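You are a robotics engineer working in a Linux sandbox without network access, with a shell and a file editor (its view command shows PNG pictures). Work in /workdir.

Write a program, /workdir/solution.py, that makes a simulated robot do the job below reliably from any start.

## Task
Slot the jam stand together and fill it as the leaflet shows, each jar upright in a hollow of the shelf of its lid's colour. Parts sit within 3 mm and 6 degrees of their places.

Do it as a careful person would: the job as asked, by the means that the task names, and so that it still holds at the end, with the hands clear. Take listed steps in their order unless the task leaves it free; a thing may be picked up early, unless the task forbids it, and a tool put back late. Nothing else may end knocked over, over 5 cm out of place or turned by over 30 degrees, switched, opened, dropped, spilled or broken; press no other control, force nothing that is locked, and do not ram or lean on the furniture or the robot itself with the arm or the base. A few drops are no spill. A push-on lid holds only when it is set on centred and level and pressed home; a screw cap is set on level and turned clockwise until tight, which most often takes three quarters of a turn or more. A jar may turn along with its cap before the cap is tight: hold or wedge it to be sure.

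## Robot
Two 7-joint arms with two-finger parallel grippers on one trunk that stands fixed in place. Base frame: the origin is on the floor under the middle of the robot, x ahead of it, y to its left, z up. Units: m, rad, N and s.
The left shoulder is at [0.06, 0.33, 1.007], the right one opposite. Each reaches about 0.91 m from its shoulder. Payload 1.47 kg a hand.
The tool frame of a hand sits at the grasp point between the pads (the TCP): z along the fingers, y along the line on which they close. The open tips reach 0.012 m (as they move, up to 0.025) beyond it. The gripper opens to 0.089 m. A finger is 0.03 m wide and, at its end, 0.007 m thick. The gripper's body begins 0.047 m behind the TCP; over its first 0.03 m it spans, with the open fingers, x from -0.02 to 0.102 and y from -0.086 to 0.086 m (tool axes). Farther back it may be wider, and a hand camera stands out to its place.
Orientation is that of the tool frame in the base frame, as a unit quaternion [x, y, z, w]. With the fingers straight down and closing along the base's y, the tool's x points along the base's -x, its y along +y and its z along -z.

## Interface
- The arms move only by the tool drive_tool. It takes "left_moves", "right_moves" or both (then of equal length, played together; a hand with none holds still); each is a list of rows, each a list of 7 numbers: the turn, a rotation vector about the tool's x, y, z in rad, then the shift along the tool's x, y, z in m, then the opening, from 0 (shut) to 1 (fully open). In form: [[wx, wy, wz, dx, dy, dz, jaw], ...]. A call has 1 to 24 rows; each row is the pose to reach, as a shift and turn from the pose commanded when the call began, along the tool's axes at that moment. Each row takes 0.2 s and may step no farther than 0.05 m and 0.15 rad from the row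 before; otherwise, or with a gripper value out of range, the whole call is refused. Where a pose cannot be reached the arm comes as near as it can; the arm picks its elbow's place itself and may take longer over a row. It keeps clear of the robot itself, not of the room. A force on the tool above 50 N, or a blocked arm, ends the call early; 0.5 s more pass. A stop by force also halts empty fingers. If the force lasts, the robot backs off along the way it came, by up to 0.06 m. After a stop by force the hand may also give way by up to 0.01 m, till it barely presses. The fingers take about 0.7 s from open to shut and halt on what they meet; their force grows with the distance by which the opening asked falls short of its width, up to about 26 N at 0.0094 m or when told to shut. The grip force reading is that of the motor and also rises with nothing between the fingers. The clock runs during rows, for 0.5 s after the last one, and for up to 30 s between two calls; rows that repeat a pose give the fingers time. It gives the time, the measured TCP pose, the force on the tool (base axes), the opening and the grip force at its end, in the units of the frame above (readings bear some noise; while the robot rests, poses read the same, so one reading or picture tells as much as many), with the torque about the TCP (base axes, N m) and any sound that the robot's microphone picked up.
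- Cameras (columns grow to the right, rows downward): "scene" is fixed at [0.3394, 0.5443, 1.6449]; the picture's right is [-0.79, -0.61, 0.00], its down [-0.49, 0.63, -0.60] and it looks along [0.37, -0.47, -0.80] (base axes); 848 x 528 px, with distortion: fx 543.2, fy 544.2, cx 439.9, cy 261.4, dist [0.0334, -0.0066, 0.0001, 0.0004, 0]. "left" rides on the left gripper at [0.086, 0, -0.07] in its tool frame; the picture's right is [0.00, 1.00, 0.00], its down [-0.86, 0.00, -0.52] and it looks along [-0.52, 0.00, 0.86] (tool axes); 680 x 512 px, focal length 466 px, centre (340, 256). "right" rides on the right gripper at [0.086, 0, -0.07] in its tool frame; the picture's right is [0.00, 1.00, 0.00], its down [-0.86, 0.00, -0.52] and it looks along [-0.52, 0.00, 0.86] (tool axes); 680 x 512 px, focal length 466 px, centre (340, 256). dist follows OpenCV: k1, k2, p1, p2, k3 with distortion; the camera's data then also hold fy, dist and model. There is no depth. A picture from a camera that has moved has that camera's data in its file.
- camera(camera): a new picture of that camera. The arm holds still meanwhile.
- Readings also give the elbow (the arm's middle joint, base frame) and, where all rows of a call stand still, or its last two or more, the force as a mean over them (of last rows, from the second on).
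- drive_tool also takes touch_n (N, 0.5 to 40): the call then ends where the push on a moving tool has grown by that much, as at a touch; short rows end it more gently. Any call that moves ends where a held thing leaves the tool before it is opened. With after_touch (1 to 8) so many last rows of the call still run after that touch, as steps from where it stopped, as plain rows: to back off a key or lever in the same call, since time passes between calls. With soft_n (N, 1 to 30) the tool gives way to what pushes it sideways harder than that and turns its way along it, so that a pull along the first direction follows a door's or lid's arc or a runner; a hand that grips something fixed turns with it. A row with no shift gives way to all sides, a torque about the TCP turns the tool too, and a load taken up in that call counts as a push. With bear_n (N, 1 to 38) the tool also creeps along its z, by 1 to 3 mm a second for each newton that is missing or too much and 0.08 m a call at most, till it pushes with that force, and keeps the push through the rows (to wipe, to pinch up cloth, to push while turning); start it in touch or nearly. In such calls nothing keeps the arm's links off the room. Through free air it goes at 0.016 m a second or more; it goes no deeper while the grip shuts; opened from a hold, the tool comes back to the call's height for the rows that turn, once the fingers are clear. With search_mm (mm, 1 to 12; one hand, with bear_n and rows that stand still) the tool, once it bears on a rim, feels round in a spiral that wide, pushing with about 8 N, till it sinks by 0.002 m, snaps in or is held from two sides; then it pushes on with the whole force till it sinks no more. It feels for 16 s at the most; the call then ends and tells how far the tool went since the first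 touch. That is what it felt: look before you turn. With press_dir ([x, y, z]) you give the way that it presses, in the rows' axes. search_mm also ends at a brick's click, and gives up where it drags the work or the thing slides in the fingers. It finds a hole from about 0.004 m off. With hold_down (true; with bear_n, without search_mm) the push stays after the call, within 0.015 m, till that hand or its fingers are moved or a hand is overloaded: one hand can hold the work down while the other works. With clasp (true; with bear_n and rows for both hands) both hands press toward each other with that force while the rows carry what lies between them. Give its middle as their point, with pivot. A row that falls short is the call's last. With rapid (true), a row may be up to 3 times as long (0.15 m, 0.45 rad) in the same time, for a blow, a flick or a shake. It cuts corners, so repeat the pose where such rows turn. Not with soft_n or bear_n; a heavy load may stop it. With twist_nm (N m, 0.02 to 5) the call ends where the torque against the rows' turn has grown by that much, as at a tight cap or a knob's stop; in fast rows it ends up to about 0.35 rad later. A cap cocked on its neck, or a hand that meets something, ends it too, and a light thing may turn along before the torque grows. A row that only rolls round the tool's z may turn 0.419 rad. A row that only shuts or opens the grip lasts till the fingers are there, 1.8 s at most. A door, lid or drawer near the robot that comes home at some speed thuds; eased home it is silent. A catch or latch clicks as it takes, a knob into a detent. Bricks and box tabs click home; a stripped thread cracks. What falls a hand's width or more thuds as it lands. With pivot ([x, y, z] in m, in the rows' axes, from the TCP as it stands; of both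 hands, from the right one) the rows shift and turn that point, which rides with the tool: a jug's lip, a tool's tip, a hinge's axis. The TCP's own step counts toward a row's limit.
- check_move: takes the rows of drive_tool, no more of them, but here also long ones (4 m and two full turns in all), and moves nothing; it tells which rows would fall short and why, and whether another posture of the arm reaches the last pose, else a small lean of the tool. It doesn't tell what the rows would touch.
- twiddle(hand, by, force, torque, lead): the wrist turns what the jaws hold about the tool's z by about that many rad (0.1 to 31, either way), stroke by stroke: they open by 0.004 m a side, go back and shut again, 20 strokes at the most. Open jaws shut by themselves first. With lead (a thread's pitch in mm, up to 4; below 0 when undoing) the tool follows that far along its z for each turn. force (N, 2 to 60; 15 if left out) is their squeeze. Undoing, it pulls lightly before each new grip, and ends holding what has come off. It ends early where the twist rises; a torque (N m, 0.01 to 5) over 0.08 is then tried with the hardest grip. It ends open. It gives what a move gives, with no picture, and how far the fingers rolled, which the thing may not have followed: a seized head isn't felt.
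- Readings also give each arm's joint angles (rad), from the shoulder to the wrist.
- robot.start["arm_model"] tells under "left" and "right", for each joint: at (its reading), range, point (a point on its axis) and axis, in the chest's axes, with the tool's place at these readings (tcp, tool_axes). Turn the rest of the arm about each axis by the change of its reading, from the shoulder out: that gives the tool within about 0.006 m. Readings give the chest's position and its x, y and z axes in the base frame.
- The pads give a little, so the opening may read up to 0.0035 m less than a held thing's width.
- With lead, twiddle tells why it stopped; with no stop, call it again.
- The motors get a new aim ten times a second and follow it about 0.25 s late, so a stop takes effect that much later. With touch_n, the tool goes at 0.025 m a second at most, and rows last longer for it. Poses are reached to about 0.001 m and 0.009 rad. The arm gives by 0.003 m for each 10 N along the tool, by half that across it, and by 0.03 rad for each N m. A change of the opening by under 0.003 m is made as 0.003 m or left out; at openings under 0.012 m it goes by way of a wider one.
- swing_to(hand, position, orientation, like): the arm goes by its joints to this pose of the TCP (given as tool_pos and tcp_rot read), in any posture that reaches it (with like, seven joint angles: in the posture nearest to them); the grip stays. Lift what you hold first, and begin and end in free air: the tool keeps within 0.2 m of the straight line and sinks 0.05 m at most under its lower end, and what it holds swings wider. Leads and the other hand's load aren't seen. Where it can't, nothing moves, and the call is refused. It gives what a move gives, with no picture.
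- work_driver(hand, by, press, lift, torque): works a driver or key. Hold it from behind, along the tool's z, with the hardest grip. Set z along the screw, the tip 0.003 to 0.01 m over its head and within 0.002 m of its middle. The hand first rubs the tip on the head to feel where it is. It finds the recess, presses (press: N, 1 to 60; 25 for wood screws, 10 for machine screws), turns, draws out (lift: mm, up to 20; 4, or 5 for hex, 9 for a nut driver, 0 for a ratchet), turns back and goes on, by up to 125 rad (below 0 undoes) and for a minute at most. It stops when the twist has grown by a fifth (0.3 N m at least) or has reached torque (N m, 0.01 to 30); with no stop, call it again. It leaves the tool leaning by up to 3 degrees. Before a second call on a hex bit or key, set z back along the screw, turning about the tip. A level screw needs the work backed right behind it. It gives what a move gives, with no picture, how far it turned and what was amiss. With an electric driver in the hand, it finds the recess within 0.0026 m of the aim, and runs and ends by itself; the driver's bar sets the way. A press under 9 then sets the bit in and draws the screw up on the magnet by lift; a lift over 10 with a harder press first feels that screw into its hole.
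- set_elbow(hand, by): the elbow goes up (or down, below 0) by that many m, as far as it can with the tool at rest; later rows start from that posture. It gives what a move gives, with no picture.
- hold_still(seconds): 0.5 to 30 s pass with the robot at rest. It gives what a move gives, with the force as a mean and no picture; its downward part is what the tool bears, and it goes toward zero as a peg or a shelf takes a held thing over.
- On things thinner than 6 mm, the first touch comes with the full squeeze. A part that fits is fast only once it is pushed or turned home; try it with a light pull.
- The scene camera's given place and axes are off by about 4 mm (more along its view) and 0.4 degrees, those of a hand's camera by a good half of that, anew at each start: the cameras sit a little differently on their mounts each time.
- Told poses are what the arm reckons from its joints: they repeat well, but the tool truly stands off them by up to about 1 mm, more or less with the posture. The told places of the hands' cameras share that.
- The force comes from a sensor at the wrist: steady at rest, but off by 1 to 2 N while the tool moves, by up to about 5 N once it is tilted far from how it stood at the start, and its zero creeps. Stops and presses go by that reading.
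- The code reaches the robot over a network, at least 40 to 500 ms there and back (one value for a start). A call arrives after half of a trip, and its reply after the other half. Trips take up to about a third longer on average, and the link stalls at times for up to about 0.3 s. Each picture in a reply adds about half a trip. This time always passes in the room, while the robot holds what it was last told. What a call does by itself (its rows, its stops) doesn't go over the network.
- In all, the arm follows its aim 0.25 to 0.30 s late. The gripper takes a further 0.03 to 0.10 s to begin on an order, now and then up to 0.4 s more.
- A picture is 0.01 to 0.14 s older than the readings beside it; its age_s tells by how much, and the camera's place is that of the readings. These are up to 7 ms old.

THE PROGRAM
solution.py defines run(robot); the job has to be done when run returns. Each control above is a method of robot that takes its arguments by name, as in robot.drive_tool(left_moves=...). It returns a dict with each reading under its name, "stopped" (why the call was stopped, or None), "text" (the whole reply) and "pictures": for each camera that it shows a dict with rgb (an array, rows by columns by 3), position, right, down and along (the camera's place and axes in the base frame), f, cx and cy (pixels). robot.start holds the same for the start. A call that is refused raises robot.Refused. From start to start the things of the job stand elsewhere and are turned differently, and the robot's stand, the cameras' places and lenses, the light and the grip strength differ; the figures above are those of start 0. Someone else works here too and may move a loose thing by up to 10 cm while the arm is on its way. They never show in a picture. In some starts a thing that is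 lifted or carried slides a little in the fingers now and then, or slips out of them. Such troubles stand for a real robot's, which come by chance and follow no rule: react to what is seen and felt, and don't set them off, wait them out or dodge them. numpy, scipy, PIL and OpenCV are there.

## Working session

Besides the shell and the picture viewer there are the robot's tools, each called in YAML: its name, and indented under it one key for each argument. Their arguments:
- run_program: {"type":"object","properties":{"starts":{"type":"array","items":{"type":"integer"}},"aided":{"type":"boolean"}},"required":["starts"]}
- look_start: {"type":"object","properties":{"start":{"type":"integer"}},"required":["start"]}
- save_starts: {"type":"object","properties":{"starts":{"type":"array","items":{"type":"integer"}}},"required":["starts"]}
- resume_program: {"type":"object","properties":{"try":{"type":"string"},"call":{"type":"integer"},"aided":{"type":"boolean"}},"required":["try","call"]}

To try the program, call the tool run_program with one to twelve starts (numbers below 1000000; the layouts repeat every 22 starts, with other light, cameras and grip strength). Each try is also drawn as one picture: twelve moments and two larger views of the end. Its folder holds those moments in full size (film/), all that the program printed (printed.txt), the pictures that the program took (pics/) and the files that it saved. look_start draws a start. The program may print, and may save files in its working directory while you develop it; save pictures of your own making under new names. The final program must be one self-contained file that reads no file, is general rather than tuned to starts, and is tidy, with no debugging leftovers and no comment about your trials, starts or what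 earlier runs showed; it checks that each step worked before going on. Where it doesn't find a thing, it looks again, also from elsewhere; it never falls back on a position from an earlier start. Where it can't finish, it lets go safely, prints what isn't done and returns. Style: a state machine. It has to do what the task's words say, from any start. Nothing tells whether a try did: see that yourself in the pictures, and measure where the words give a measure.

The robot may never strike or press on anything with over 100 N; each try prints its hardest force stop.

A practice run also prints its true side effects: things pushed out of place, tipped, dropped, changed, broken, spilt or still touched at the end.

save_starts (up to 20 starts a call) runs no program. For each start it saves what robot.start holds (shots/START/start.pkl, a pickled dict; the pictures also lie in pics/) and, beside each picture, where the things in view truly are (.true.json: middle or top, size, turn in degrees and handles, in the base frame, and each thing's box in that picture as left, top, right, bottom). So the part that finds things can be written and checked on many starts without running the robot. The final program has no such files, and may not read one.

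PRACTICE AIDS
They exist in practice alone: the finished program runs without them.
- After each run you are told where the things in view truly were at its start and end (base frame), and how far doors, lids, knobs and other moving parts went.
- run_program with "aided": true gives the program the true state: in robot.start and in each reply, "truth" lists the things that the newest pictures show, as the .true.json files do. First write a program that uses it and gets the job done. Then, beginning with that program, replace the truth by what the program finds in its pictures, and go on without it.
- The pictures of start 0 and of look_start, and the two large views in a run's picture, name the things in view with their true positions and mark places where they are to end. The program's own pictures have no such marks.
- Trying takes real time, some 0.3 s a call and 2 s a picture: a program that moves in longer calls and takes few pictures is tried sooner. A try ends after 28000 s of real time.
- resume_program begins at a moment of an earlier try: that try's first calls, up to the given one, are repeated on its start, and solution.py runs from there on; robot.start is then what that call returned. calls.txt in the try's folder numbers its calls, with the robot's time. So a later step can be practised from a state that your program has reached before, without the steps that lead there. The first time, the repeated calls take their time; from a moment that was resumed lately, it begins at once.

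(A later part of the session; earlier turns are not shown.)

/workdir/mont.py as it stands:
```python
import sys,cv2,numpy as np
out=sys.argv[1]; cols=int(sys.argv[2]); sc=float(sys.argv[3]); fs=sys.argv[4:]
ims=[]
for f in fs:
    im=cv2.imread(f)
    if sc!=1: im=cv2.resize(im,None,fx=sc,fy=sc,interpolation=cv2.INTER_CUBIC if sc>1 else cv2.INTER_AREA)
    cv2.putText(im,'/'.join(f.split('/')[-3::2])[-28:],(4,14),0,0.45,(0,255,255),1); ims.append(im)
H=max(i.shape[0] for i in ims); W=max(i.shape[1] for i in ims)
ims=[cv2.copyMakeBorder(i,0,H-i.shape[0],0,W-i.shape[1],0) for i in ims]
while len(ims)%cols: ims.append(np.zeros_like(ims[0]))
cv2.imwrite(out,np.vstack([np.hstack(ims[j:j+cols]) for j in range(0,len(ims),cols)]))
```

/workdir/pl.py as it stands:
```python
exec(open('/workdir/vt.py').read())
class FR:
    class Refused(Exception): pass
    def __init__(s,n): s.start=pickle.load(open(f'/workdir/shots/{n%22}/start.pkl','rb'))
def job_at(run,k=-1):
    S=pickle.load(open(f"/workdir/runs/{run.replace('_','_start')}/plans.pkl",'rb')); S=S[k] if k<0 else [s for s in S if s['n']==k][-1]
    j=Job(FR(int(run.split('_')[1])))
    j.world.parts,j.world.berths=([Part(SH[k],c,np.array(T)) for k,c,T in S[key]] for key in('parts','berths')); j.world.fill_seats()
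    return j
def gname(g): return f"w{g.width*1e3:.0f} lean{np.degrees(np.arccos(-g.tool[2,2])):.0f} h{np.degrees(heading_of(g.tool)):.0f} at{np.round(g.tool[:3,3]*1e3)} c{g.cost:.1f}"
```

run_program:
  starts: [223,224,225,226,227,228,229,230,231,232,233,234]

```text
start 223: the program ran to its end; ended at 797 s after 464 calls; force stops 0; side effects: none; picture: runs/046_start223/film.png
truly, at the start (base frame, m): slate foot middle [0.621, -0.042, 0.76], turned -82.0 degrees; stepped side middle [0.562, 0.169, 0.815], turned -82.0 degrees; stepped side middle [0.568, 0.125, 0.815], turned -82.0 degrees; red jar shelf middle [0.539, 0.336, 0.768], turned 8.0 degrees; red jam jar middle [0.606, -0.229, 0.776], turned -90.0 degrees; red jam jar middle [0.661, -0.344, 0.776], turned -130.0 degrees; red jam jar middle [0.715, -0.286, 0.776], turned -170.0 degrees; orange jar shelf middle [0.527, 0.423, 0.768], turned 8.0 degrees; orange jam jar middle [0.607, -0.287, 0.776], turned -50.0 degrees; orange jam jar middle [0.66, -0.228, 0.776], turned -90.0 degrees; orange jam jar middle [0.721, -0.351, 0.776], turned 76.0 degrees; purple jar shelf middle [0.551, 0.249, 0.768], turned 8.0 degrees; purple jam jar middle [0.607, -0.345, 0.776], turned -10.0 degrees; purple jam jar middle [0.661, -0.286, 0.776], turned -50.0 degrees; purple jam jar middle [0.714, -0.228, 0.776], turned -90.0 degrees; rimmed jar board middle [0.661, -0.286, 0.756], turned -89.0 degrees
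truly, at the end (base frame, m): slate foot middle [0.621, -0.042, 0.76], turned -82.0 degrees; stepped side middle [0.607, 0.053, 0.816], turned -82.0 degrees; stepped side middle [0.635, -0.137, 0.816], turned -81.0 degrees; red jar shelf middle [0.561, -0.051, 0.811], turned -82.0 degrees; red jam jar middle [0.569, -0.108, 0.831], turned 54.0 degrees; red jam jar middle [0.56, -0.051, 0.831], turned 30.0 degrees; red jam jar middle [0.551, 0.006, 0.831], turned -161.0 degrees; orange jar shelf middle [0.621, -0.042, 0.839], turned -81.0 degrees; orange jam jar middle [0.629, -0.099, 0.859], turned -131.0 degrees; orange jam jar middle [0.62, -0.042, 0.859], turned 54.0 degrees; orange jam jar middle [0.612, 0.015, 0.859], turned 85.0 degrees; purple jar shelf middle [0.681, -0.033, 0.867], turned -81.0 degrees; purple jam jar middle [0.681, -0.033, 0.887], turned 29.0 degrees; purple jam jar middle [0.691, -0.091, 0.887], turned 49.0 degrees; purple jam jar middle [0.672, 0.024, 0.887], turned -36.0 degrees
APPROACH: the red jar is not where it was
The stand is built and filled.

start 224: the program ran to its end; ended at 913 s after 480 calls; force stops 0; side effects: none; picture: runs/046_start224/film.png
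truly, at the start (base frame, m): slate foot middle [0.564, -0.044, 0.76], turned -78.0 degrees; stepped side middle [0.533, 0.168, 0.815], turned -87.0 degrees; stepped side middle [0.536, 0.123, 0.815], turned -87.0 degrees; red jar shelf middle [0.523, 0.335, 0.768], turned 3.0 degrees; red jam jar middle [0.503, -0.236, 0.776], turned -85.0 degrees; red jam jar middle [0.566, -0.347, 0.776], turned -125.0 degrees; red jam jar middle [0.615, -0.284, 0.776], turned -165.0 degrees; orange jar shelf middle [0.518, 0.423, 0.768], turned 3.0 degrees; orange jam jar middle [0.508, -0.294, 0.776], turned -45.0 degrees; orange jam jar middle [0.556, -0.231, 0.776], turned -85.0 degrees; orange jam jar middle [0.62, -0.342, 0.776], turned -125.0 degrees; purple jar shelf middle [0.529, 0.248, 0.768], turned 3.0 degrees; purple jam jar middle [0.513, -0.351, 0.776], turned -5.0 degrees; purple jam jar middle [0.561, -0.289, 0.776], turned -45.0 degrees; purple jam jar middle [0.61, -0.227, 0.776], turned -85.0 degrees; ribbed parts board middle [0.526, 0.286, 0.759], turned -87.0 degrees
truly, at the end (base frame, m): slate foot middle [0.564, -0.044, 0.76], turned -78.0 degrees; stepped side middle [0.585, -0.138, 0.816], turned -78.0 degrees; stepped side middle [0.544, 0.05, 0.816], turned -78.0 degrees; red jar shelf middle [0.505, -0.057, 0.812], turned -78.0 degrees; red jam jar middle [0.516, -0.113, 0.831], turned 79.0 degrees; red jam jar middle [0.504, -0.057, 0.832], turned 37.0 degrees; red jam jar middle [0.493, 0.0, 0.832], turned 102.0 degrees; orange jar shelf middle [0.564, -0.044, 0.839], turned -78.0 degrees; orange jam jar middle [0.576, -0.1, 0.859], turned 12.0 degrees; orange jam jar middle [0.565, -0.044, 0.859], turned -117.0 degrees; orange jam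 jar middle [0.553, 0.013, 0.859], turned -8.0 degrees; purple jar shelf middle [0.624, -0.031, 0.867], turned -78.0 degrees; purple jam jar middle [0.625, -0.03, 0.887], turned -23.0 degrees; purple jam jar middle [0.636, -0.088, 0.887], turned 177.0 degrees; purple jam jar middle [0.612, 0.026, 0.887], turned 121.0 degrees
The stand is built and filled.

start 225: the program ran to its end; ended at 918 s after 530 calls; force stops 0; side effects: none; picture: runs/046_start225/film.png
truly, at the start (base frame, m): slate foot middle [0.656, -0.126, 0.76], turned 166.0 degrees; stepped side middle [0.709, 0.089, 0.815], turned -94.0 degrees; stepped side middle [0.706, 0.044, 0.815], turned -94.0 degrees; red jar shelf middle [0.72, 0.257, 0.768], turned -4.0 degrees; red jam jar middle [0.596, -0.315, 0.776], turned -92.0 degrees; red jam jar middle [0.647, -0.433, 0.776], turned -132.0 degrees; red jam jar middle [0.702, -0.376, 0.776], turned -172.0 degrees; orange jar shelf middle [0.726, 0.344, 0.768], turned -4.0 degrees; orange jam jar middle [0.594, -0.373, 0.776], turned -52.0 degrees; orange jam jar middle [0.65, -0.317, 0.776], turned -92.0 degrees; orange jam jar middle [0.701, -0.434, 0.776], turned -132.0 degrees; purple jar shelf middle [0.714, 0.169, 0.768], turned -4.0 degrees; purple jam jar middle [0.593, -0.431, 0.776], turned -12.0 degrees; purple jam jar middle [0.648, -0.375, 0.776], turned -52.0 degrees; purple jam jar middle [0.704, -0.318, 0.776], turned -92.0 degrees; ribbed parts board middle [0.717, 0.207, 0.759], turned -94.0 degrees
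truly, at the end (base frame, m): slate foot middle [0.656, -0.126, 0.76], turned 166.0 degrees; stepped side middle [0.563, -0.103, 0.816], turned 166.0 degrees; stepped side middle [0.75, -0.15, 0.816], turned 166.0 degrees; red jar shelf middle [0.671, -0.067, 0.811], turned -14.0 degrees; red jam jar middle [0.615, -0.053, 0.831], turned 14.0 degrees; red jam jar middle [0.671, -0.067, 0.831], turned -71.0 degrees; red jam jar middle [0.728, -0.082, 0.831], turned -96.0 degrees; orange jar shelf middle [0.656, -0.126, 0.839], turned -14.0 degrees; orange jam jar middle [0.712, -0.14, 0.859], turned -125.0 degrees; orange jam jar middle [0.657, -0.126, 0.859], turned -166.0 degrees; orange jam jar middle [0.6, -0.112, 0.859], turned -56.0 degrees; purple jar shelf middle [0.642, -0.185, 0.867], turned -14.0 degrees; purple jam jar middle [0.585, -0.172, 0.887], turned -11.0 degrees; purple jam jar middle [0.698, -0.199, 0.887], turned -65.0 degrees; purple jam jar middle [0.642, -0.185, 0.887], turned -105.0 degrees
The stand is built and filled.

start 226: the program ran to its end; ended at 906 s after 510 calls; force stops 0; side effects: none; picture: runs/046_start226/film.png
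truly, at the start (base frame, m): slate foot middle [0.6, -0.012, 0.76], turned -170.0 degrees; stepped side middle [0.566, 0.207, 0.815], turned -84.0 degrees; stepped side middle [0.571, 0.162, 0.815], turned -84.0 degrees; red jar shelf middle [0.548, 0.374, 0.768], turned 6.0 degrees; red jam jar middle [0.57, -0.19, 0.776], turned -87.0 degrees; red jam jar middle [0.629, -0.303, 0.776], turned -127.0 degrees; red jam jar middle [0.68, -0.243, 0.776], turned -167.0 degrees; orange jar shelf middle [0.539, 0.462, 0.768], turned 6.0 degrees; orange jam jar middle [0.573, -0.248, 0.776], turned -47.0 degrees; orange jam jar middle [0.624, -0.188, 0.776], turned -87.0 degrees; orange jam jar middle [0.683, -0.301, 0.776], turned -127.0 degrees; purple jar shelf middle [0.557, 0.287, 0.768], turned 6.0 degrees; purple jam jar middle [0.575, -0.306, 0.776], turned -7.0 degrees; purple jam jar middle [0.627, -0.245, 0.776], turned -47.0 degrees; purple jam jar middle [0.678, -0.185, 0.776], turned -87.0 degrees; rimmed jar board middle [0.627, -0.245, 0.756], turned -87.0 degrees
truly, at the end (base frame, m): slate foot middle [0.6, -0.012, 0.76], turned -170.0 degrees; stepped side middle [0.506, -0.029, 0.816], turned -170.0 degrees; stepped side middle [0.695, 0.005, 0.816], turned -170.0 degrees; red jar shelf middle [0.59, 0.048, 0.811], turned 10.0 degrees; red jam jar middle [0.589, 0.047, 0.831], turned -152.0 degrees; red jam jar middle [0.647, 0.058, 0.831], turned -42.0 degrees; red jam jar middle [0.533, 0.038, 0.831], turned 127.0 degrees; orange jar shelf middle [0.6, -0.012, 0.84], turned 10.0 degrees; orange jam jar middle [0.6, -0.012, 0.86], turned 158.0 degrees; orange jam jar middle [0.657, -0.001, 0.859], turned -119.0 degrees; orange jam jar middle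 [0.543, -0.023, 0.86], turned 78.0 degrees; purple jar shelf middle [0.611, -0.072, 0.867], turned 10.0 degrees; purple jam jar middle [0.668, -0.062, 0.887], turned -42.0 degrees; purple jam jar middle [0.611, -0.072, 0.887], turned 8.0 degrees; purple jam jar middle [0.554, -0.083, 0.887], turned -17.0 degrees
APPROACH: the orange jar is not where it was
The stand is built and filled.

start 227: the program ran to its end; ended at 731 s after 428 calls; force stops 0; side effects: none; picture: runs/046_start227/film.png
truly, at the start (base frame, m): slate foot middle [0.609, 0.018, 0.76], turned -78.0 degrees; stepped side middle [0.563, 0.256, 0.815], turned -88.0 degrees; stepped side middle [0.565, 0.211, 0.815], turned -88.0 degrees; red jar shelf middle [0.556, 0.423, 0.768], turned 2.0 degrees; red jam jar middle [0.572, -0.167, 0.776], turned -77.0 degrees; red jam jar middle [0.652, -0.267, 0.776], turned -117.0 degrees; red jam jar middle [0.691, -0.198, 0.776], turned -157.0 degrees; orange jar shelf middle [0.553, 0.511, 0.768], turned 2.0 degrees; orange jam jar middle [0.586, -0.223, 0.776], turned -37.0 degrees; orange jam jar middle [0.625, -0.155, 0.776], turned -77.0 degrees; orange jam jar middle [0.704, -0.255, 0.776], turned -117.0 degrees; purple jar shelf middle [0.56, 0.336, 0.768], turned 2.0 degrees; purple jam jar middle [0.599, -0.28, 0.776], turned 3.0 degrees; purple jam jar middle [0.638, -0.211, 0.776], turned -37.0 degrees; purple jam jar middle [0.678, -0.142, 0.776], turned -77.0 degrees; copper hopper middle [0.301, -0.792, 0.773], turned 148.0 degrees
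truly, at the end (base frame, m): slate foot middle [0.609, 0.018, 0.76], turned -78.0 degrees; stepped side middle [0.59, 0.113, 0.817], turned -78.0 degrees; stepped side middle [0.629, -0.076, 0.816], turned -78.0 degrees; red jar shelf middle [0.55, 0.006, 0.811], turned -79.0 degrees; red jam jar middle [0.549, 0.006, 0.831], turned 70.0 degrees; red jam jar middle [0.561, -0.051, 0.831], turned 30.0 degrees; red jam jar middle [0.538, 0.063, 0.831], turned -160.0 degrees; orange jar shelf middle [0.609, 0.018, 0.84], turned 102.0 degrees; orange jam jar middle [0.621, -0.039, 0.86], turned -9.0 degrees; orange jam jar middle [0.609, 0.018, 0.86], turned -95.0 degrees; orange jam jar middle [0.597, 0.075, 0.859], turned -178.0 degrees; purple jar shelf middle [0.669, 0.031, 0.867], turned -79.0 degrees; purple jam jar middle [0.658, 0.088, 0.887], turned 0.0 degrees; purple jam jar middle [0.68, -0.026, 0.887], turned -11.0 degrees; purple jam jar middle [0.669, 0.031, 0.887], turned -170.0 degrees; copper hopper middle [0.301, -0.792, 0.773], turned 148.0 degrees
The stand is built and filled.

start 228: the program ran to its end; ended at 838 s after 473 calls; force stops 0; side effects: none; picture: runs/046_start228/film.png
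truly, at the start (base frame, m): slate foot middle [0.647, -0.046, 0.76], turned 18.0 degrees; stepped side middle [0.614, 0.173, 0.815], turned -86.0 degrees; stepped side middle [0.617, 0.128, 0.815], turned -86.0 degrees; red jar shelf middle [0.602, 0.341, 0.768], turned 4.0 degrees; red jam jar middle [0.594, -0.24, 0.776], turned -82.0 degrees; red jam jar middle [0.664, -0.347, 0.776], turned -122.0 degrees; red jam jar middle [0.709, -0.282, 0.776], turned -162.0 degrees; orange jar shelf middle [0.596, 0.429, 0.768], turned 4.0 degrees; orange jam jar middle [0.602, -0.297, 0.776], turned -42.0 degrees; orange jam jar middle [0.647, -0.232, 0.776], turned -82.0 degrees; orange jam jar middle [0.717, -0.339, 0.776], turned -122.0 degrees; purple jar shelf middle [0.608, 0.253, 0.768], turned 4.0 degrees; purple jam jar middle [0.61, -0.355, 0.776], turned -2.0 degrees; purple jam jar middle [0.655, -0.29, 0.776], turned -42.0 degrees; purple jam jar middle [0.701, -0.225, 0.776], turned -82.0 degrees; ribbed parts board middle [0.606, 0.291, 0.759], turned -86.0 degrees
truly, at the end (base frame, m): slate foot middle [0.647, -0.046, 0.76], turned 18.0 degrees; stepped side middle [0.738, -0.017, 0.817], turned 17.0 degrees; stepped side middle [0.555, -0.075, 0.816], turned 18.0 degrees; red jar shelf middle [0.665, -0.104, 0.811], turned 18.0 degrees; red jam jar middle [0.609, -0.123, 0.831], turned -141.0 degrees; red jam jar middle [0.665, -0.105, 0.831], turned -165.0 degrees; red jam jar middle [0.72, -0.087, 0.831], turned -69.0 degrees; orange jar shelf middle [0.646, -0.046, 0.839], turned 18.0 degrees; orange jam jar middle [0.646, -0.046, 0.859], turned 156.0 degrees; orange jam jar middle [0.701, -0.028, 0.859], turned -4.0 degrees; orange jam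 jar middle [0.591, -0.065, 0.859], turned 151.0 degrees; purple jar shelf middle [0.628, 0.012, 0.867], turned 18.0 degrees; purple jam jar middle [0.683, 0.03, 0.887], turned -13.0 degrees; purple jam jar middle [0.628, 0.012, 0.887], turned -69.0 degrees; purple jam jar middle [0.573, -0.005, 0.887], turned -99.0 degrees
The stand is built and filled.

start 229: the program ran to its end; ended at 808 s after 456 calls; force stops 0; side effects: none; picture: runs/046_start229/film.png
truly, at the start (base frame, m): slate foot middle [0.726, -0.036, 0.76], turned -95.0 degrees; stepped side middle [0.725, 0.186, 0.815], turned -86.0 degrees; stepped side middle [0.728, 0.141, 0.815], turned -86.0 degrees; red jar shelf middle [0.713, 0.353, 0.768], turned 4.0 degrees; red jam jar middle [0.613, -0.231, 0.776], turned -83.0 degrees; red jam jar middle [0.681, -0.339, 0.776], turned -123.0 degrees; red jam jar middle [0.728, -0.275, 0.776], turned -163.0 degrees; orange jar shelf middle [0.707, 0.441, 0.768], turned 4.0 degrees; orange jam jar middle [0.621, -0.289, 0.776], turned -43.0 degrees; orange jam jar middle [0.667, -0.224, 0.776], turned -83.0 degrees; orange jam jar middle [0.735, -0.333, 0.776], turned -123.0 degrees; purple jar shelf middle [0.719, 0.266, 0.768], turned 4.0 degrees; purple jam jar middle [0.628, -0.346, 0.776], turned -3.0 degrees; purple jam jar middle [0.674, -0.282, 0.776], turned -43.0 degrees; purple jam jar middle [0.721, -0.218, 0.776], turned -83.0 degrees; rimmed jar board middle [0.674, -0.282, 0.756], turned -83.0 degrees
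truly, at the end (base frame, m): slate foot middle [0.726, -0.036, 0.76], turned -95.0 degrees; stepped side middle [0.718, -0.132, 0.816], turned -94.0 degrees; red jar shelf middle [0.665, -0.032, 0.811], turned 86.0 degrees; red jam jar middle [0.665, -0.032, 0.831], turned -73.0 degrees; red jam jar middle [0.66, -0.09, 0.831], turned 24.0 degrees; orange jar shelf middle [0.726, -0.037, 0.839], turned -94.0 degrees; orange jam jar middle [0.727, -0.037, 0.859], turned 103.0 degrees; orange jam jar middle [0.731, 0.021, 0.859], turned -88.0 degrees; purple jar shelf middle [0.787, -0.041, 0.867], turned 85.0 degrees; purple jam jar middle [0.792, 0.016, 0.887], turned -23.0 degrees; purple jam jar middle [0.787, -0.041, 0.887], turned -3.0 degrees; purple jam jar middle [0.782, -0.099, 0.887], turned -103.0 degrees
The stand is built and filled.

start 230: the program ran to its end; ended at 907 s after 495 calls; force stops 0; side effects: none; picture: runs/046_start230/film.png
truly, at the start (base frame, m): slate foot middle [0.661, -0.234, 0.76], turned -94.0 degrees; stepped side middle [0.713, -0.017, 0.815], turned -103.0 degrees; stepped side middle [0.703, -0.061, 0.815], turned -103.0 degrees; red jar shelf middle [0.753, 0.146, 0.768], turned -13.0 degrees; red jam jar middle [0.558, -0.403, 0.776], turned -103.0 degrees; red jam jar middle [0.585, -0.528, 0.776], turned -143.0 degrees; red jam jar middle [0.65, -0.483, 0.776], turned 177.0 degrees; orange jar shelf middle [0.773, 0.232, 0.768], turned -13.0 degrees; orange jam jar middle [0.545, -0.459, 0.776], turned -63.0 degrees; orange jam jar middle [0.611, -0.415, 0.776], turned -103.0 degrees; orange jam jar middle [0.641, -0.552, 0.776], turned 79.0 degrees; purple jar shelf middle [0.732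, 0.061, 0.768], turned -13.0 degrees; purple jam jar middle [0.532, -0.516, 0.776], turned -23.0 degrees; purple jam jar middle [0.598, -0.471, 0.776], turned -63.0 degrees; purple jam jar middle [0.663, -0.427, 0.776], turned -103.0 degrees; rimmed jar board middle [0.598, -0.471, 0.756], turned -103.0 degrees
truly, at the end (base frame, m): slate foot middle [0.661, -0.234, 0.76], turned -94.0 degrees; stepped side middle [0.668, -0.138, 0.816], turned -94.0 degrees; stepped side middle [0.654, -0.33, 0.817], turned -94.0 degrees; red jar shelf middle [0.6, -0.229, 0.811], turned -94.0 degrees; red jam jar middle [0.595, -0.287, 0.831], turned 59.0 degrees; red jam jar middle [0.6, -0.229, 0.831], turned 32.0 degrees; red jam jar middle [0.604, -0.172, 0.832], turned -158.0 degrees; orange jar shelf middle [0.661, -0.234, 0.839], turned -94.0 degrees; orange jam jar middle [0.661, -0.233, 0.859], turned -112.0 degrees; orange jam jar middle [0.657, -0.292, 0.859], turned 147.0 degrees; orange jam jar middle [0.665, -0.177, 0.859], turned 90.0 degrees; purple jar shelf middle [0.722, -0.238, 0.867], turned 86.0 degrees; purple jam jar middle [0.722, -0.239, 0.887], turned 18.0 degrees; purple jam jar middle [0.717, -0.296, 0.887], turned 38.0 degrees; purple jam jar middle [0.727, -0.181, 0.887], turned -47.0 degrees
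APPROACH: the orange jar is not where it was
The stand is built and filled.

start 231: the program ran to its end; ended at 837 s after 488 calls; force stops 0; side effects: none; picture: runs/046_start231/film.png
truly, at the start (base frame, m): slate foot middle [0.565, -0.257, 0.76], turned 155.0 degrees; stepped side middle [0.658, -0.04, 0.815], turned -94.0 degrees; stepped side middle [0.655, -0.085, 0.815], turned -94.0 degrees; red jar shelf middle [0.67, 0.128, 0.768], turned -4.0 degrees; red jam jar middle [0.473, -0.424, 0.776], turned -102.0 degrees; red jam jar middle [0.502, -0.549, 0.776], turned -142.0 degrees; red jam jar middle [0.566, -0.503, 0.776], turned 178.0 degrees; orange jar shelf middle [0.677, 0.215, 0.768], turned -4.0 degrees; orange jam jar middle [0.461, -0.481, 0.776], turned -62.0 degrees; orange jam jar middle [0.525, -0.435, 0.776], turned -102.0 degrees; orange jam jar middle [0.555, -0.56, 0.776], turned -142.0 degrees; purple jar shelf middle [0.664, 0.04, 0.768], turned -4.0 degrees; purple jam jar middle [0.449, -0.538, 0.776], turned -22.0 degrees; purple jam jar middle [0.514, -0.492, 0.776], turned -62.0 degrees; purple jam jar middle [0.578, -0.446, 0.776], turned -102.0 degrees; rimmed jar board middle [0.514, -0.492, 0.756], turned -102.0 degrees
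truly, at the end (base frame, m): slate foot middle [0.565, -0.257, 0.76], turned 155.0 degrees; stepped side middle [0.652, -0.297, 0.816], turned 156.0 degrees; stepped side middle [0.477, -0.218, 0.816], turned 156.0 degrees; red jar shelf middle [0.59, -0.202, 0.811], turned -25.0 degrees; red jam jar middle [0.538, -0.177, 0.831], turned -172.0 degrees; red jam jar middle [0.59, -0.201, 0.831], turned -82.0 degrees; red jam jar middle [0.642, -0.225, 0.831], turned 19.0 degrees; orange jar shelf middle [0.565, -0.257, 0.839], turned -25.0 degrees; orange jam jar middle [0.512, -0.233, 0.859], turned 108.0 degrees; orange jam jar middle [0.565, -0.258, 0.859], turned 8.0 degrees; orange jam jar middle [0.618, -0.282, 0.859], turned -60.0 degrees; purple jar shelf middle [0.54, -0.313, 0.867], turned -25.0 degrees; purple jam jar middle [0.592, -0.337, 0.887], turned -62.0 degrees; purple jam jar middle [0.539, -0.314, 0.887], turned -117.0 degrees; purple jam jar middle [0.487, -0.289, 0.887], turned -127.0 degrees; rimmed jar board middle [0.514, -0.492, 0.756], turned -102.0 degrees
CARRY: the side has slid in the fingers
The stand is built and filled.

start 232: the program ran to its end; ended at 476 s after 229 calls; force stops 0; side effects: none; picture: runs/046_start232/film.png
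truly, at the start (base frame, m): slate foot middle [0.609, -0.032, 0.76], turned 8.0 degrees; stepped side middle [0.578, 0.172, 0.815], turned -87.0 degrees; stepped side middle [0.58, 0.127, 0.815], turned -87.0 degrees; red jar shelf middle [0.568, 0.34, 0.768], turned 3.0 degrees; red jam jar middle [0.543, -0.23, 0.776], turned -94.0 degrees; red jam jar middle [0.589, -0.35, 0.776], turned -134.0 degrees; red jam jar middle [0.647, -0.296, 0.776], turned -174.0 degrees; orange jar shelf middle [0.563, 0.427, 0.768], turned 3.0 degrees; orange jam jar middle [0.539, -0.288, 0.776], turned -54.0 degrees; orange jam jar middle [0.597, -0.234, 0.776], turned -94.0 degrees; orange jam jar middle [0.642, -0.354, 0.776], turned -134.0 degrees; purple jar shelf middle [0.573, 0.252, 0.768], turned 3.0 degrees; purple jam jar middle [0.535, -0.346, 0.776], turned -14.0 degrees; purple jam jar middle [0.593, -0.292, 0.776], turned -54.0 degrees; purple jam jar middle [0.651, -0.238, 0.776], turned -94.0 degrees; rimmed jar board middle [0.593, -0.292, 0.756], turned -94.0 degrees
truly, at the end (base frame, m): slate foot middle [0.609, -0.032, 0.76], turned 8.0 degrees; stepped side middle [0.705, -0.019, 0.817], turned 8.0 degrees; stepped side middle [0.514, -0.045, 0.817], turned 8.0 degrees; red jar shelf middle [0.568, 0.34, 0.768], turned 3.0 degrees; red jam jar middle [0.543, -0.23, 0.776], turned -94.0 degrees; red jam jar middle [0.589, -0.35, 0.776], turned -134.0 degrees; red jam jar middle [0.647, -0.296, 0.776], turned -174.0 degrees; orange jar shelf middle [0.599, 0.082, 0.776], turned 7.0 degrees; orange jam jar middle [0.539, -0.288, 0.776], turned -54.0 degrees; orange jam jar middle [0.597, -0.234, 0.776], turned -94.0 degrees; orange jam jar middle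 [0.642, -0.354, 0.776], turned -134.0 degrees; purple jar shelf middle [0.602, 0.029, 0.867], turned 7.0 degrees; purple jam jar middle [0.535, -0.346, 0.776], turned -14.0 degrees; purple jam jar middle [0.593, -0.292, 0.776], turned -54.0 degrees; purple jam jar middle [0.651, -0.238, 0.776], turned -94.0 degrees
SEAT: the side has slid in the fingers
CARRY: the side has slid in the fingers
CARRY: the part left the fingers
Not done: still to be put in: orange shelf, red shelf, purple jar, purple jar, purple jar, orange jar, orange jar, orange jar, red jar, red jar, red jar

start 233: the program ran to its end; ended at 883 s after 437 calls; force stops 0; side effects: none; picture: runs/046_start233/film.png
truly, at the start (base frame, m): slate foot middle [0.634, 0.011, 0.76], turned -77.0 degrees; stepped side middle [0.603, 0.249, 0.815], turned -75.0 degrees; stepped side middle [0.615, 0.206, 0.815], turned -75.0 degrees; red jar shelf middle [0.559, 0.411, 0.768], turned 15.0 degrees; red jam jar middle [0.619, -0.171, 0.776], turned -77.0 degrees; red jam jar middle [0.698, -0.272, 0.776], turned -117.0 degrees; red jam jar middle [0.737, -0.203, 0.776], turned -157.0 degrees; orange jar shelf middle [0.535, 0.496, 0.768], turned 15.0 degrees; orange jam jar middle [0.632, -0.228, 0.776], turned -37.0 degrees; orange jam jar middle [0.672, -0.159, 0.776], turned -77.0 degrees; orange jam jar middle [0.751, -0.259, 0.776], turned -117.0 degrees; purple jar shelf middle [0.582, 0.326, 0.768], turned 15.0 degrees; purple jam jar middle [0.646, -0.284, 0.776], turned 3.0 degrees; purple jam jar middle [0.685, -0.215, 0.776], turned -37.0 degrees; purple jam jar middle [0.724, -0.146, 0.776], turned -77.0 degrees; rimmed jar board middle [0.685, -0.215, 0.756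], turned -77.0 degrees
truly, at the end (base frame, m): slate foot middle [0.634, 0.011, 0.76], turned -77.0 degrees; stepped side middle [0.656, -0.082, 0.816], turned -77.0 degrees; stepped side middle [0.612, 0.105, 0.816], turned -77.0 degrees; red jar shelf middle [0.575, -0.002, 0.811], turned -77.0 degrees; red jam jar middle [0.574, -0.003, 0.831], turned 72.0 degrees; red jam jar middle [0.561, 0.054, 0.831], turned 47.0 degrees; red jam jar middle [0.589, -0.059, 0.831], turned -158.0 degrees; orange jar shelf middle [0.634, 0.011, 0.839], turned -77.0 degrees; orange jam jar middle [0.621, 0.068, 0.859], turned -145.0 degrees; orange jam jar middle [0.634, 0.012, 0.859], turned -78.0 degrees; orange jam jar middle [0.648, -0.045, 0.859], turned -119.0 degrees; purple jar shelf middle [0.694, 0.025, 0.867], turned -77.0 degrees; purple jam jar middle [0.694, 0.025, 0.887], turned -14.0 degrees; purple jam jar middle [0.681, 0.082, 0.887], turned -8.0 degrees; purple jam jar middle [0.707, -0.031, 0.887], turned -63.0 degrees; copper hopper middle [0.315, -0.806, 0.773], turned 148.0 degrees
APPROACH: the orange jar is not where it was
The stand is built and filled.

start 234: the program ran to its end; ended at 1169 s after 551 calls; force stops 0; side effects: none; picture: runs/046_start234/film.png
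truly, at the start (base frame, m): slate foot middle [0.604, -0.141, 0.76], turned -100.0 degrees; stepped side middle [0.597, 0.105, 0.815], turned -98.0 degrees; stepped side middle [0.591, 0.061, 0.815], turned -98.0 degrees; red jar shelf middle [0.621, 0.272, 0.768], turned -8.0 degrees; red jam jar middle [0.461, -0.307, 0.776], turned -99.0 degrees; red jam jar middle [0.495, -0.43, 0.776], turned -139.0 degrees; red jam jar middle [0.558, -0.381, 0.776], turned -179.0 degrees; orange jar shelf middle [0.634, 0.359, 0.768], turned -8.0 degrees; orange jam jar middle [0.451, -0.364, 0.776], turned -59.0 degrees; orange jam jar middle [0.514, -0.316, 0.776], turned -99.0 degrees; orange jam jar middle [0.548, -0.439, 0.776], turned -139.0 degrees; purple jar shelf middle [0.608, 0.184, 0.768], turned -8.0 degrees; purple jam jar middle [0.442, -0.421, 0.776], turned -19.0 degrees; purple jam jar middle [0.505, -0.373, 0.776], turned -59.0 degrees; purple jam jar middle [0.567, -0.324, 0.776], turned -99.0 degrees; rimmed jar board middle [0.505, -0.373, 0.756], turned -99.0 degrees
truly, at the end (base frame, m): slate foot middle [0.604, -0.141, 0.76], turned -100.0 degrees; stepped side middle [0.587, -0.235, 0.817], turned -100.0 degrees; stepped side middle [0.621, -0.047, 0.816], turned -100.0 degrees; red jar shelf middle [0.544, -0.131, 0.811], turned 80.0 degrees; red jam jar middle [0.534, -0.188, 0.831], turned -49.0 degrees; red jam jar middle [0.554, -0.074, 0.831], turned -164.0 degrees; red jam jar middle [0.544, -0.131, 0.831], turned -72.0 degrees; orange jar shelf middle [0.604, -0.141, 0.839], turned -100.0 degrees; orange jam jar middle [0.614, -0.084, 0.86], turned -10.0 degrees; orange jam jar middle [0.604, -0.141, 0.859], turned -97.0 degrees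; orange jam jar middle [0.594, -0.198, 0.859], turned 103.0 degrees; purple jar shelf middle [0.665, -0.151, 0.867], turned 80.0 degrees; purple jam jar middle [0.675, -0.094, 0.887], turned 76.0 degrees; purple jam jar middle [0.665, -0.152, 0.887], turned -109.0 degrees; purple jam jar middle [0.655, -0.209, 0.887], turned -33.0 degrees
SEAT: the side has slid in the fingers
CARRY: the part left the fingers
CARRY: the part left the fingers
GRASP: the fingers did not close on the red shelf
The stand is built and filled.
```

```bash
cd /workdir; ls runs/046_start232/pics | grep png | tail -50 | tr '\n' ' '; echo; ls runs/046_start229/pics | grep png | tail -4; python3 mont.py tmp/a.png 3 0.8 $(ls runs/046_start229/pics/*.png | tail -3); cat tmp/o215.py
```

```text
037_left.png 040_left.png 042_left.png 051_right.png 054_right.png 057_right.png 064_right.png 068_right.png 071_right.png 075_left.png 076_right.png 083_right.png 092_right.png 096_right.png 098_right.png 103_right.png 107_right.png 109_right.png 112_right.png 118_right.png 122_right.png 125_left.png 126_right.png 133_right.png 139_right.png 150_right.png 158_left.png 161_left.png 164_left.png 169_left.png 173_left.png 179_left.png 185_left.png 192_left.png 202_left.png 208_right.png 211_right.png 215_right.png 223_left.png 225_left.png 229_left.png 237_left.png 239_left.png 241_left.png 246_left.png 248_left.png 250_left.png 255_left.png 257_left.png 259_left.png 
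493_right.png
496_right.png
498_right.png
500_right.png
exec(open('/workdir/pl.py').read())
import json,os
RUN='runs/044_start215/pics/'
def ld(name,mount=np.eye(4),w=.089):
    p=json.load(open(RUN+name+'.json')); p=p.get('camera',p) if isinstance(p.get('camera'),dict) else p
    p['rgb']=cv2.imread(RUN+name+'.png')[...,::-1].copy(); v=View(p,mount)
    v.screens=gripper_boxes(w,camera=False).grown(2*MM).at(v.told@inverse(MOUNT)); return v
def colour(n): return next((c for c in STEP_Y if n.startswith(c)),None)
j=Job(FR(215)); W=j.world
names=sorted(f[:-4] for f in os.listdir(RUN) if f.endswith('png'))
if not os.path.exists('tmp/m215.pkl'):
    W.parts=[Part(p.shape,colour(p.name),p.pose) for p in parts_of(215%22)]
    for h,a in j.arms.items():
        vs=[ld(n) for n in names if n.endswith(h) and not n.startswith('000')][:5]
        j.calibrate_camera(a,vs); print(h,a.calibrated,twist_of(a.mount)*1e3)
    pickle.dump({h:a.mount for h,a in j.arms.items()},open('tmp/m215.pkl','wb'))
M=pickle.load(open('tmp/m215.pkl','rb'))
def world():
    W=World(); W.berths=[Part(p.shape,colour(p.name),p.pose) for p in parts_of(215%22)]
    W.parts=[copy.copy(p) for p in W.berths if p.shape is FOOT or p.shape is JAR and p.colour=='red']
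    for s in W.seats:
        T=W.foot.pose@s.place
        if s.shape is JAR and (s.colour=='red' or s.colour=='orange' and T[1,3]<-.03): continue
        W.parts.append(Part(s.shape,s.colour,T))
    W.fill_seats(); return W
```

View /workdir/runs/046_start232/film.png

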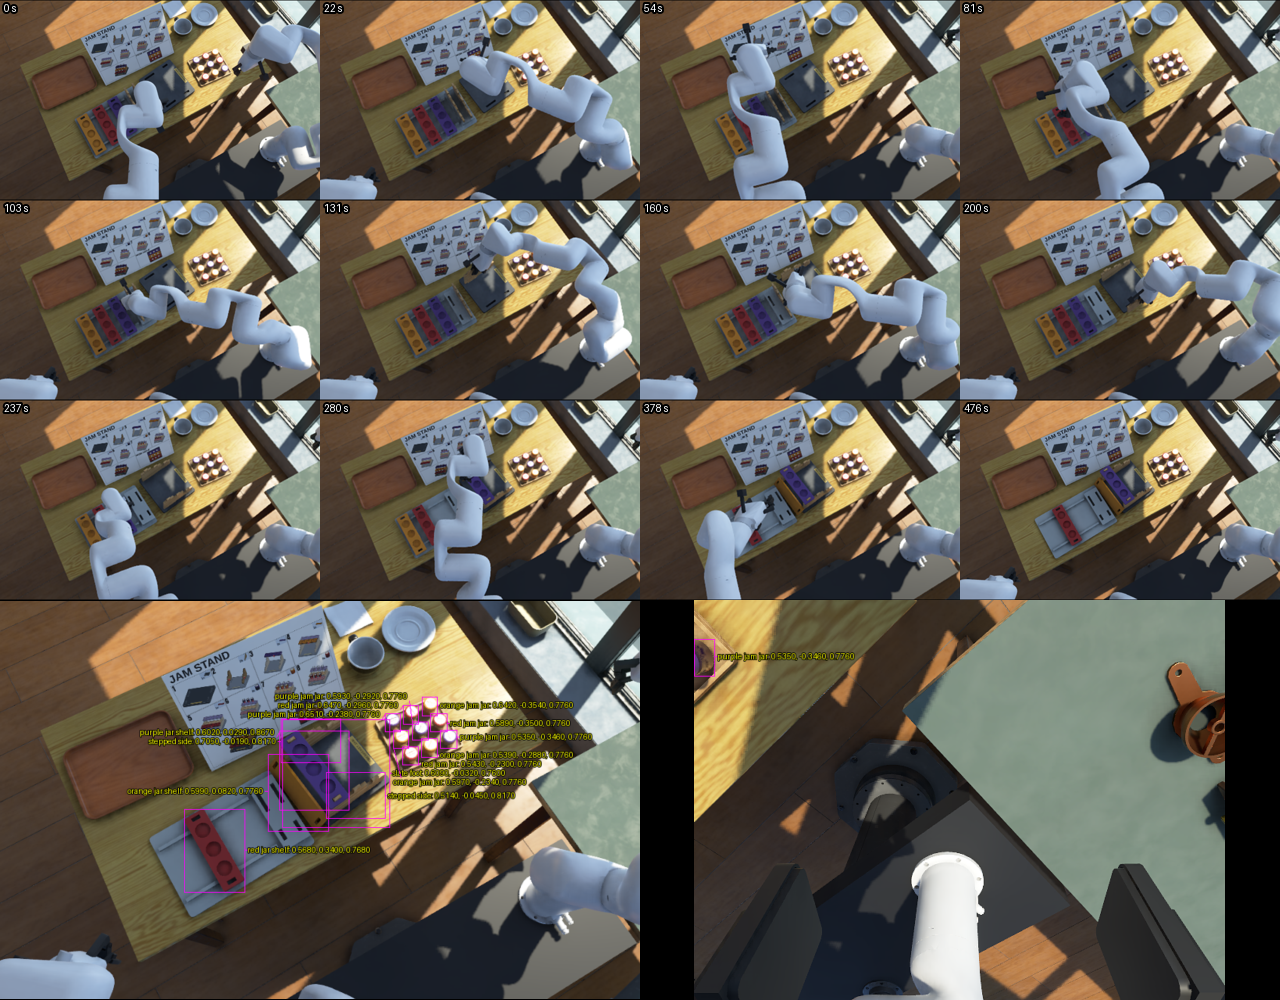

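View /workdir/tmp/a.png

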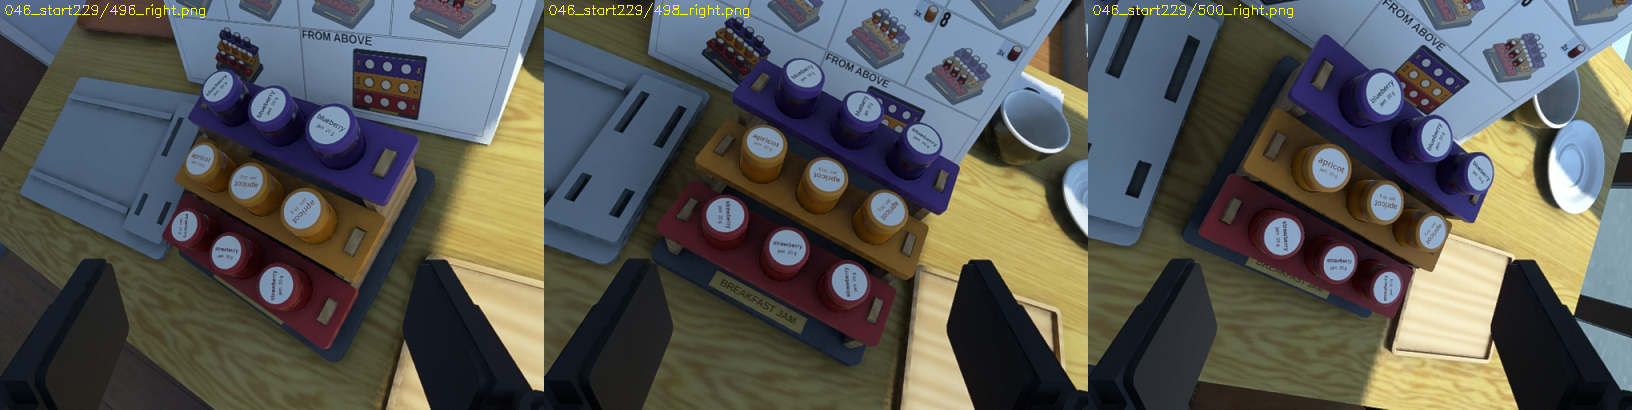

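```bash
cd /workdir && python3 mont.py tmp/b.png 3 0.85 $(ls runs/046_start232/pics/*.png | tail -9 | head -3); tail -32 runs/046_start232/calls.txt | tr '\n' ';'; cat pl.py
```

```text
198 324.9 s drive_tool;199 330.3 s drive_tool;200 332.0 s drive_tool;201 333.1 s drive_tool;202 334.4 s drive_tool;203 338.4 s drive_tool;204 338.5 s camera;205 342.1 s drive_tool;206 342.2 s camera;207 345.9 s drive_tool;208 346.0 s camera;209 377.5 s drive_tool;210 381.1 s swing_to;211 383.5 s drive_tool;212 383.6 s camera;213 387.1 s drive_tool;214 387.2 s camera;215 390.9 s drive_tool;216 391.0 s camera;217 422.4 s drive_tool;218 425.5 s swing_to;219 428.0 s drive_tool;220 428.1 s camera;221 431.6 s drive_tool;222 431.7 s camera;223 435.4 s drive_tool;224 435.5 s camera;225 466.5 s drive_tool;226 467.9 s drive_tool;227 468.9 s drive_tool;228 473.9 s swing_to;229 475.6 s drive_tool;exec(open('/workdir/vt.py').read())
class FR:
    class Refused(Exception): pass
    def __init__(s,n): s.start=pickle.load(open(f'/workdir/shots/{n%22}/start.pkl','rb'))
def job_at(run,k=-1):
    S=pickle.load(open(f"/workdir/runs/{run.replace('_','_start')}/plans.pkl",'rb')); S=S[k] if k<0 else [s for s in S if s['n']==k][-1]
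    j=Job(FR(int(run.split('_')[1])))
    j.world.parts,j.world.berths=([Part(SH[k],c,np.array(T)) for k,c,T in S[key]] for key in('parts','berths')); j.world.fill_seats()
    return j
def gname(g): return f"w{g.width*1e3:.0f} lean{np.degrees(np.arccos(-g.tool[2,2])):.0f} h{np.degrees(heading_of(g.tool)):.0f} at{np.round(g.tool[:3,3]*1e3)} c{g.cost:.1f}"
```

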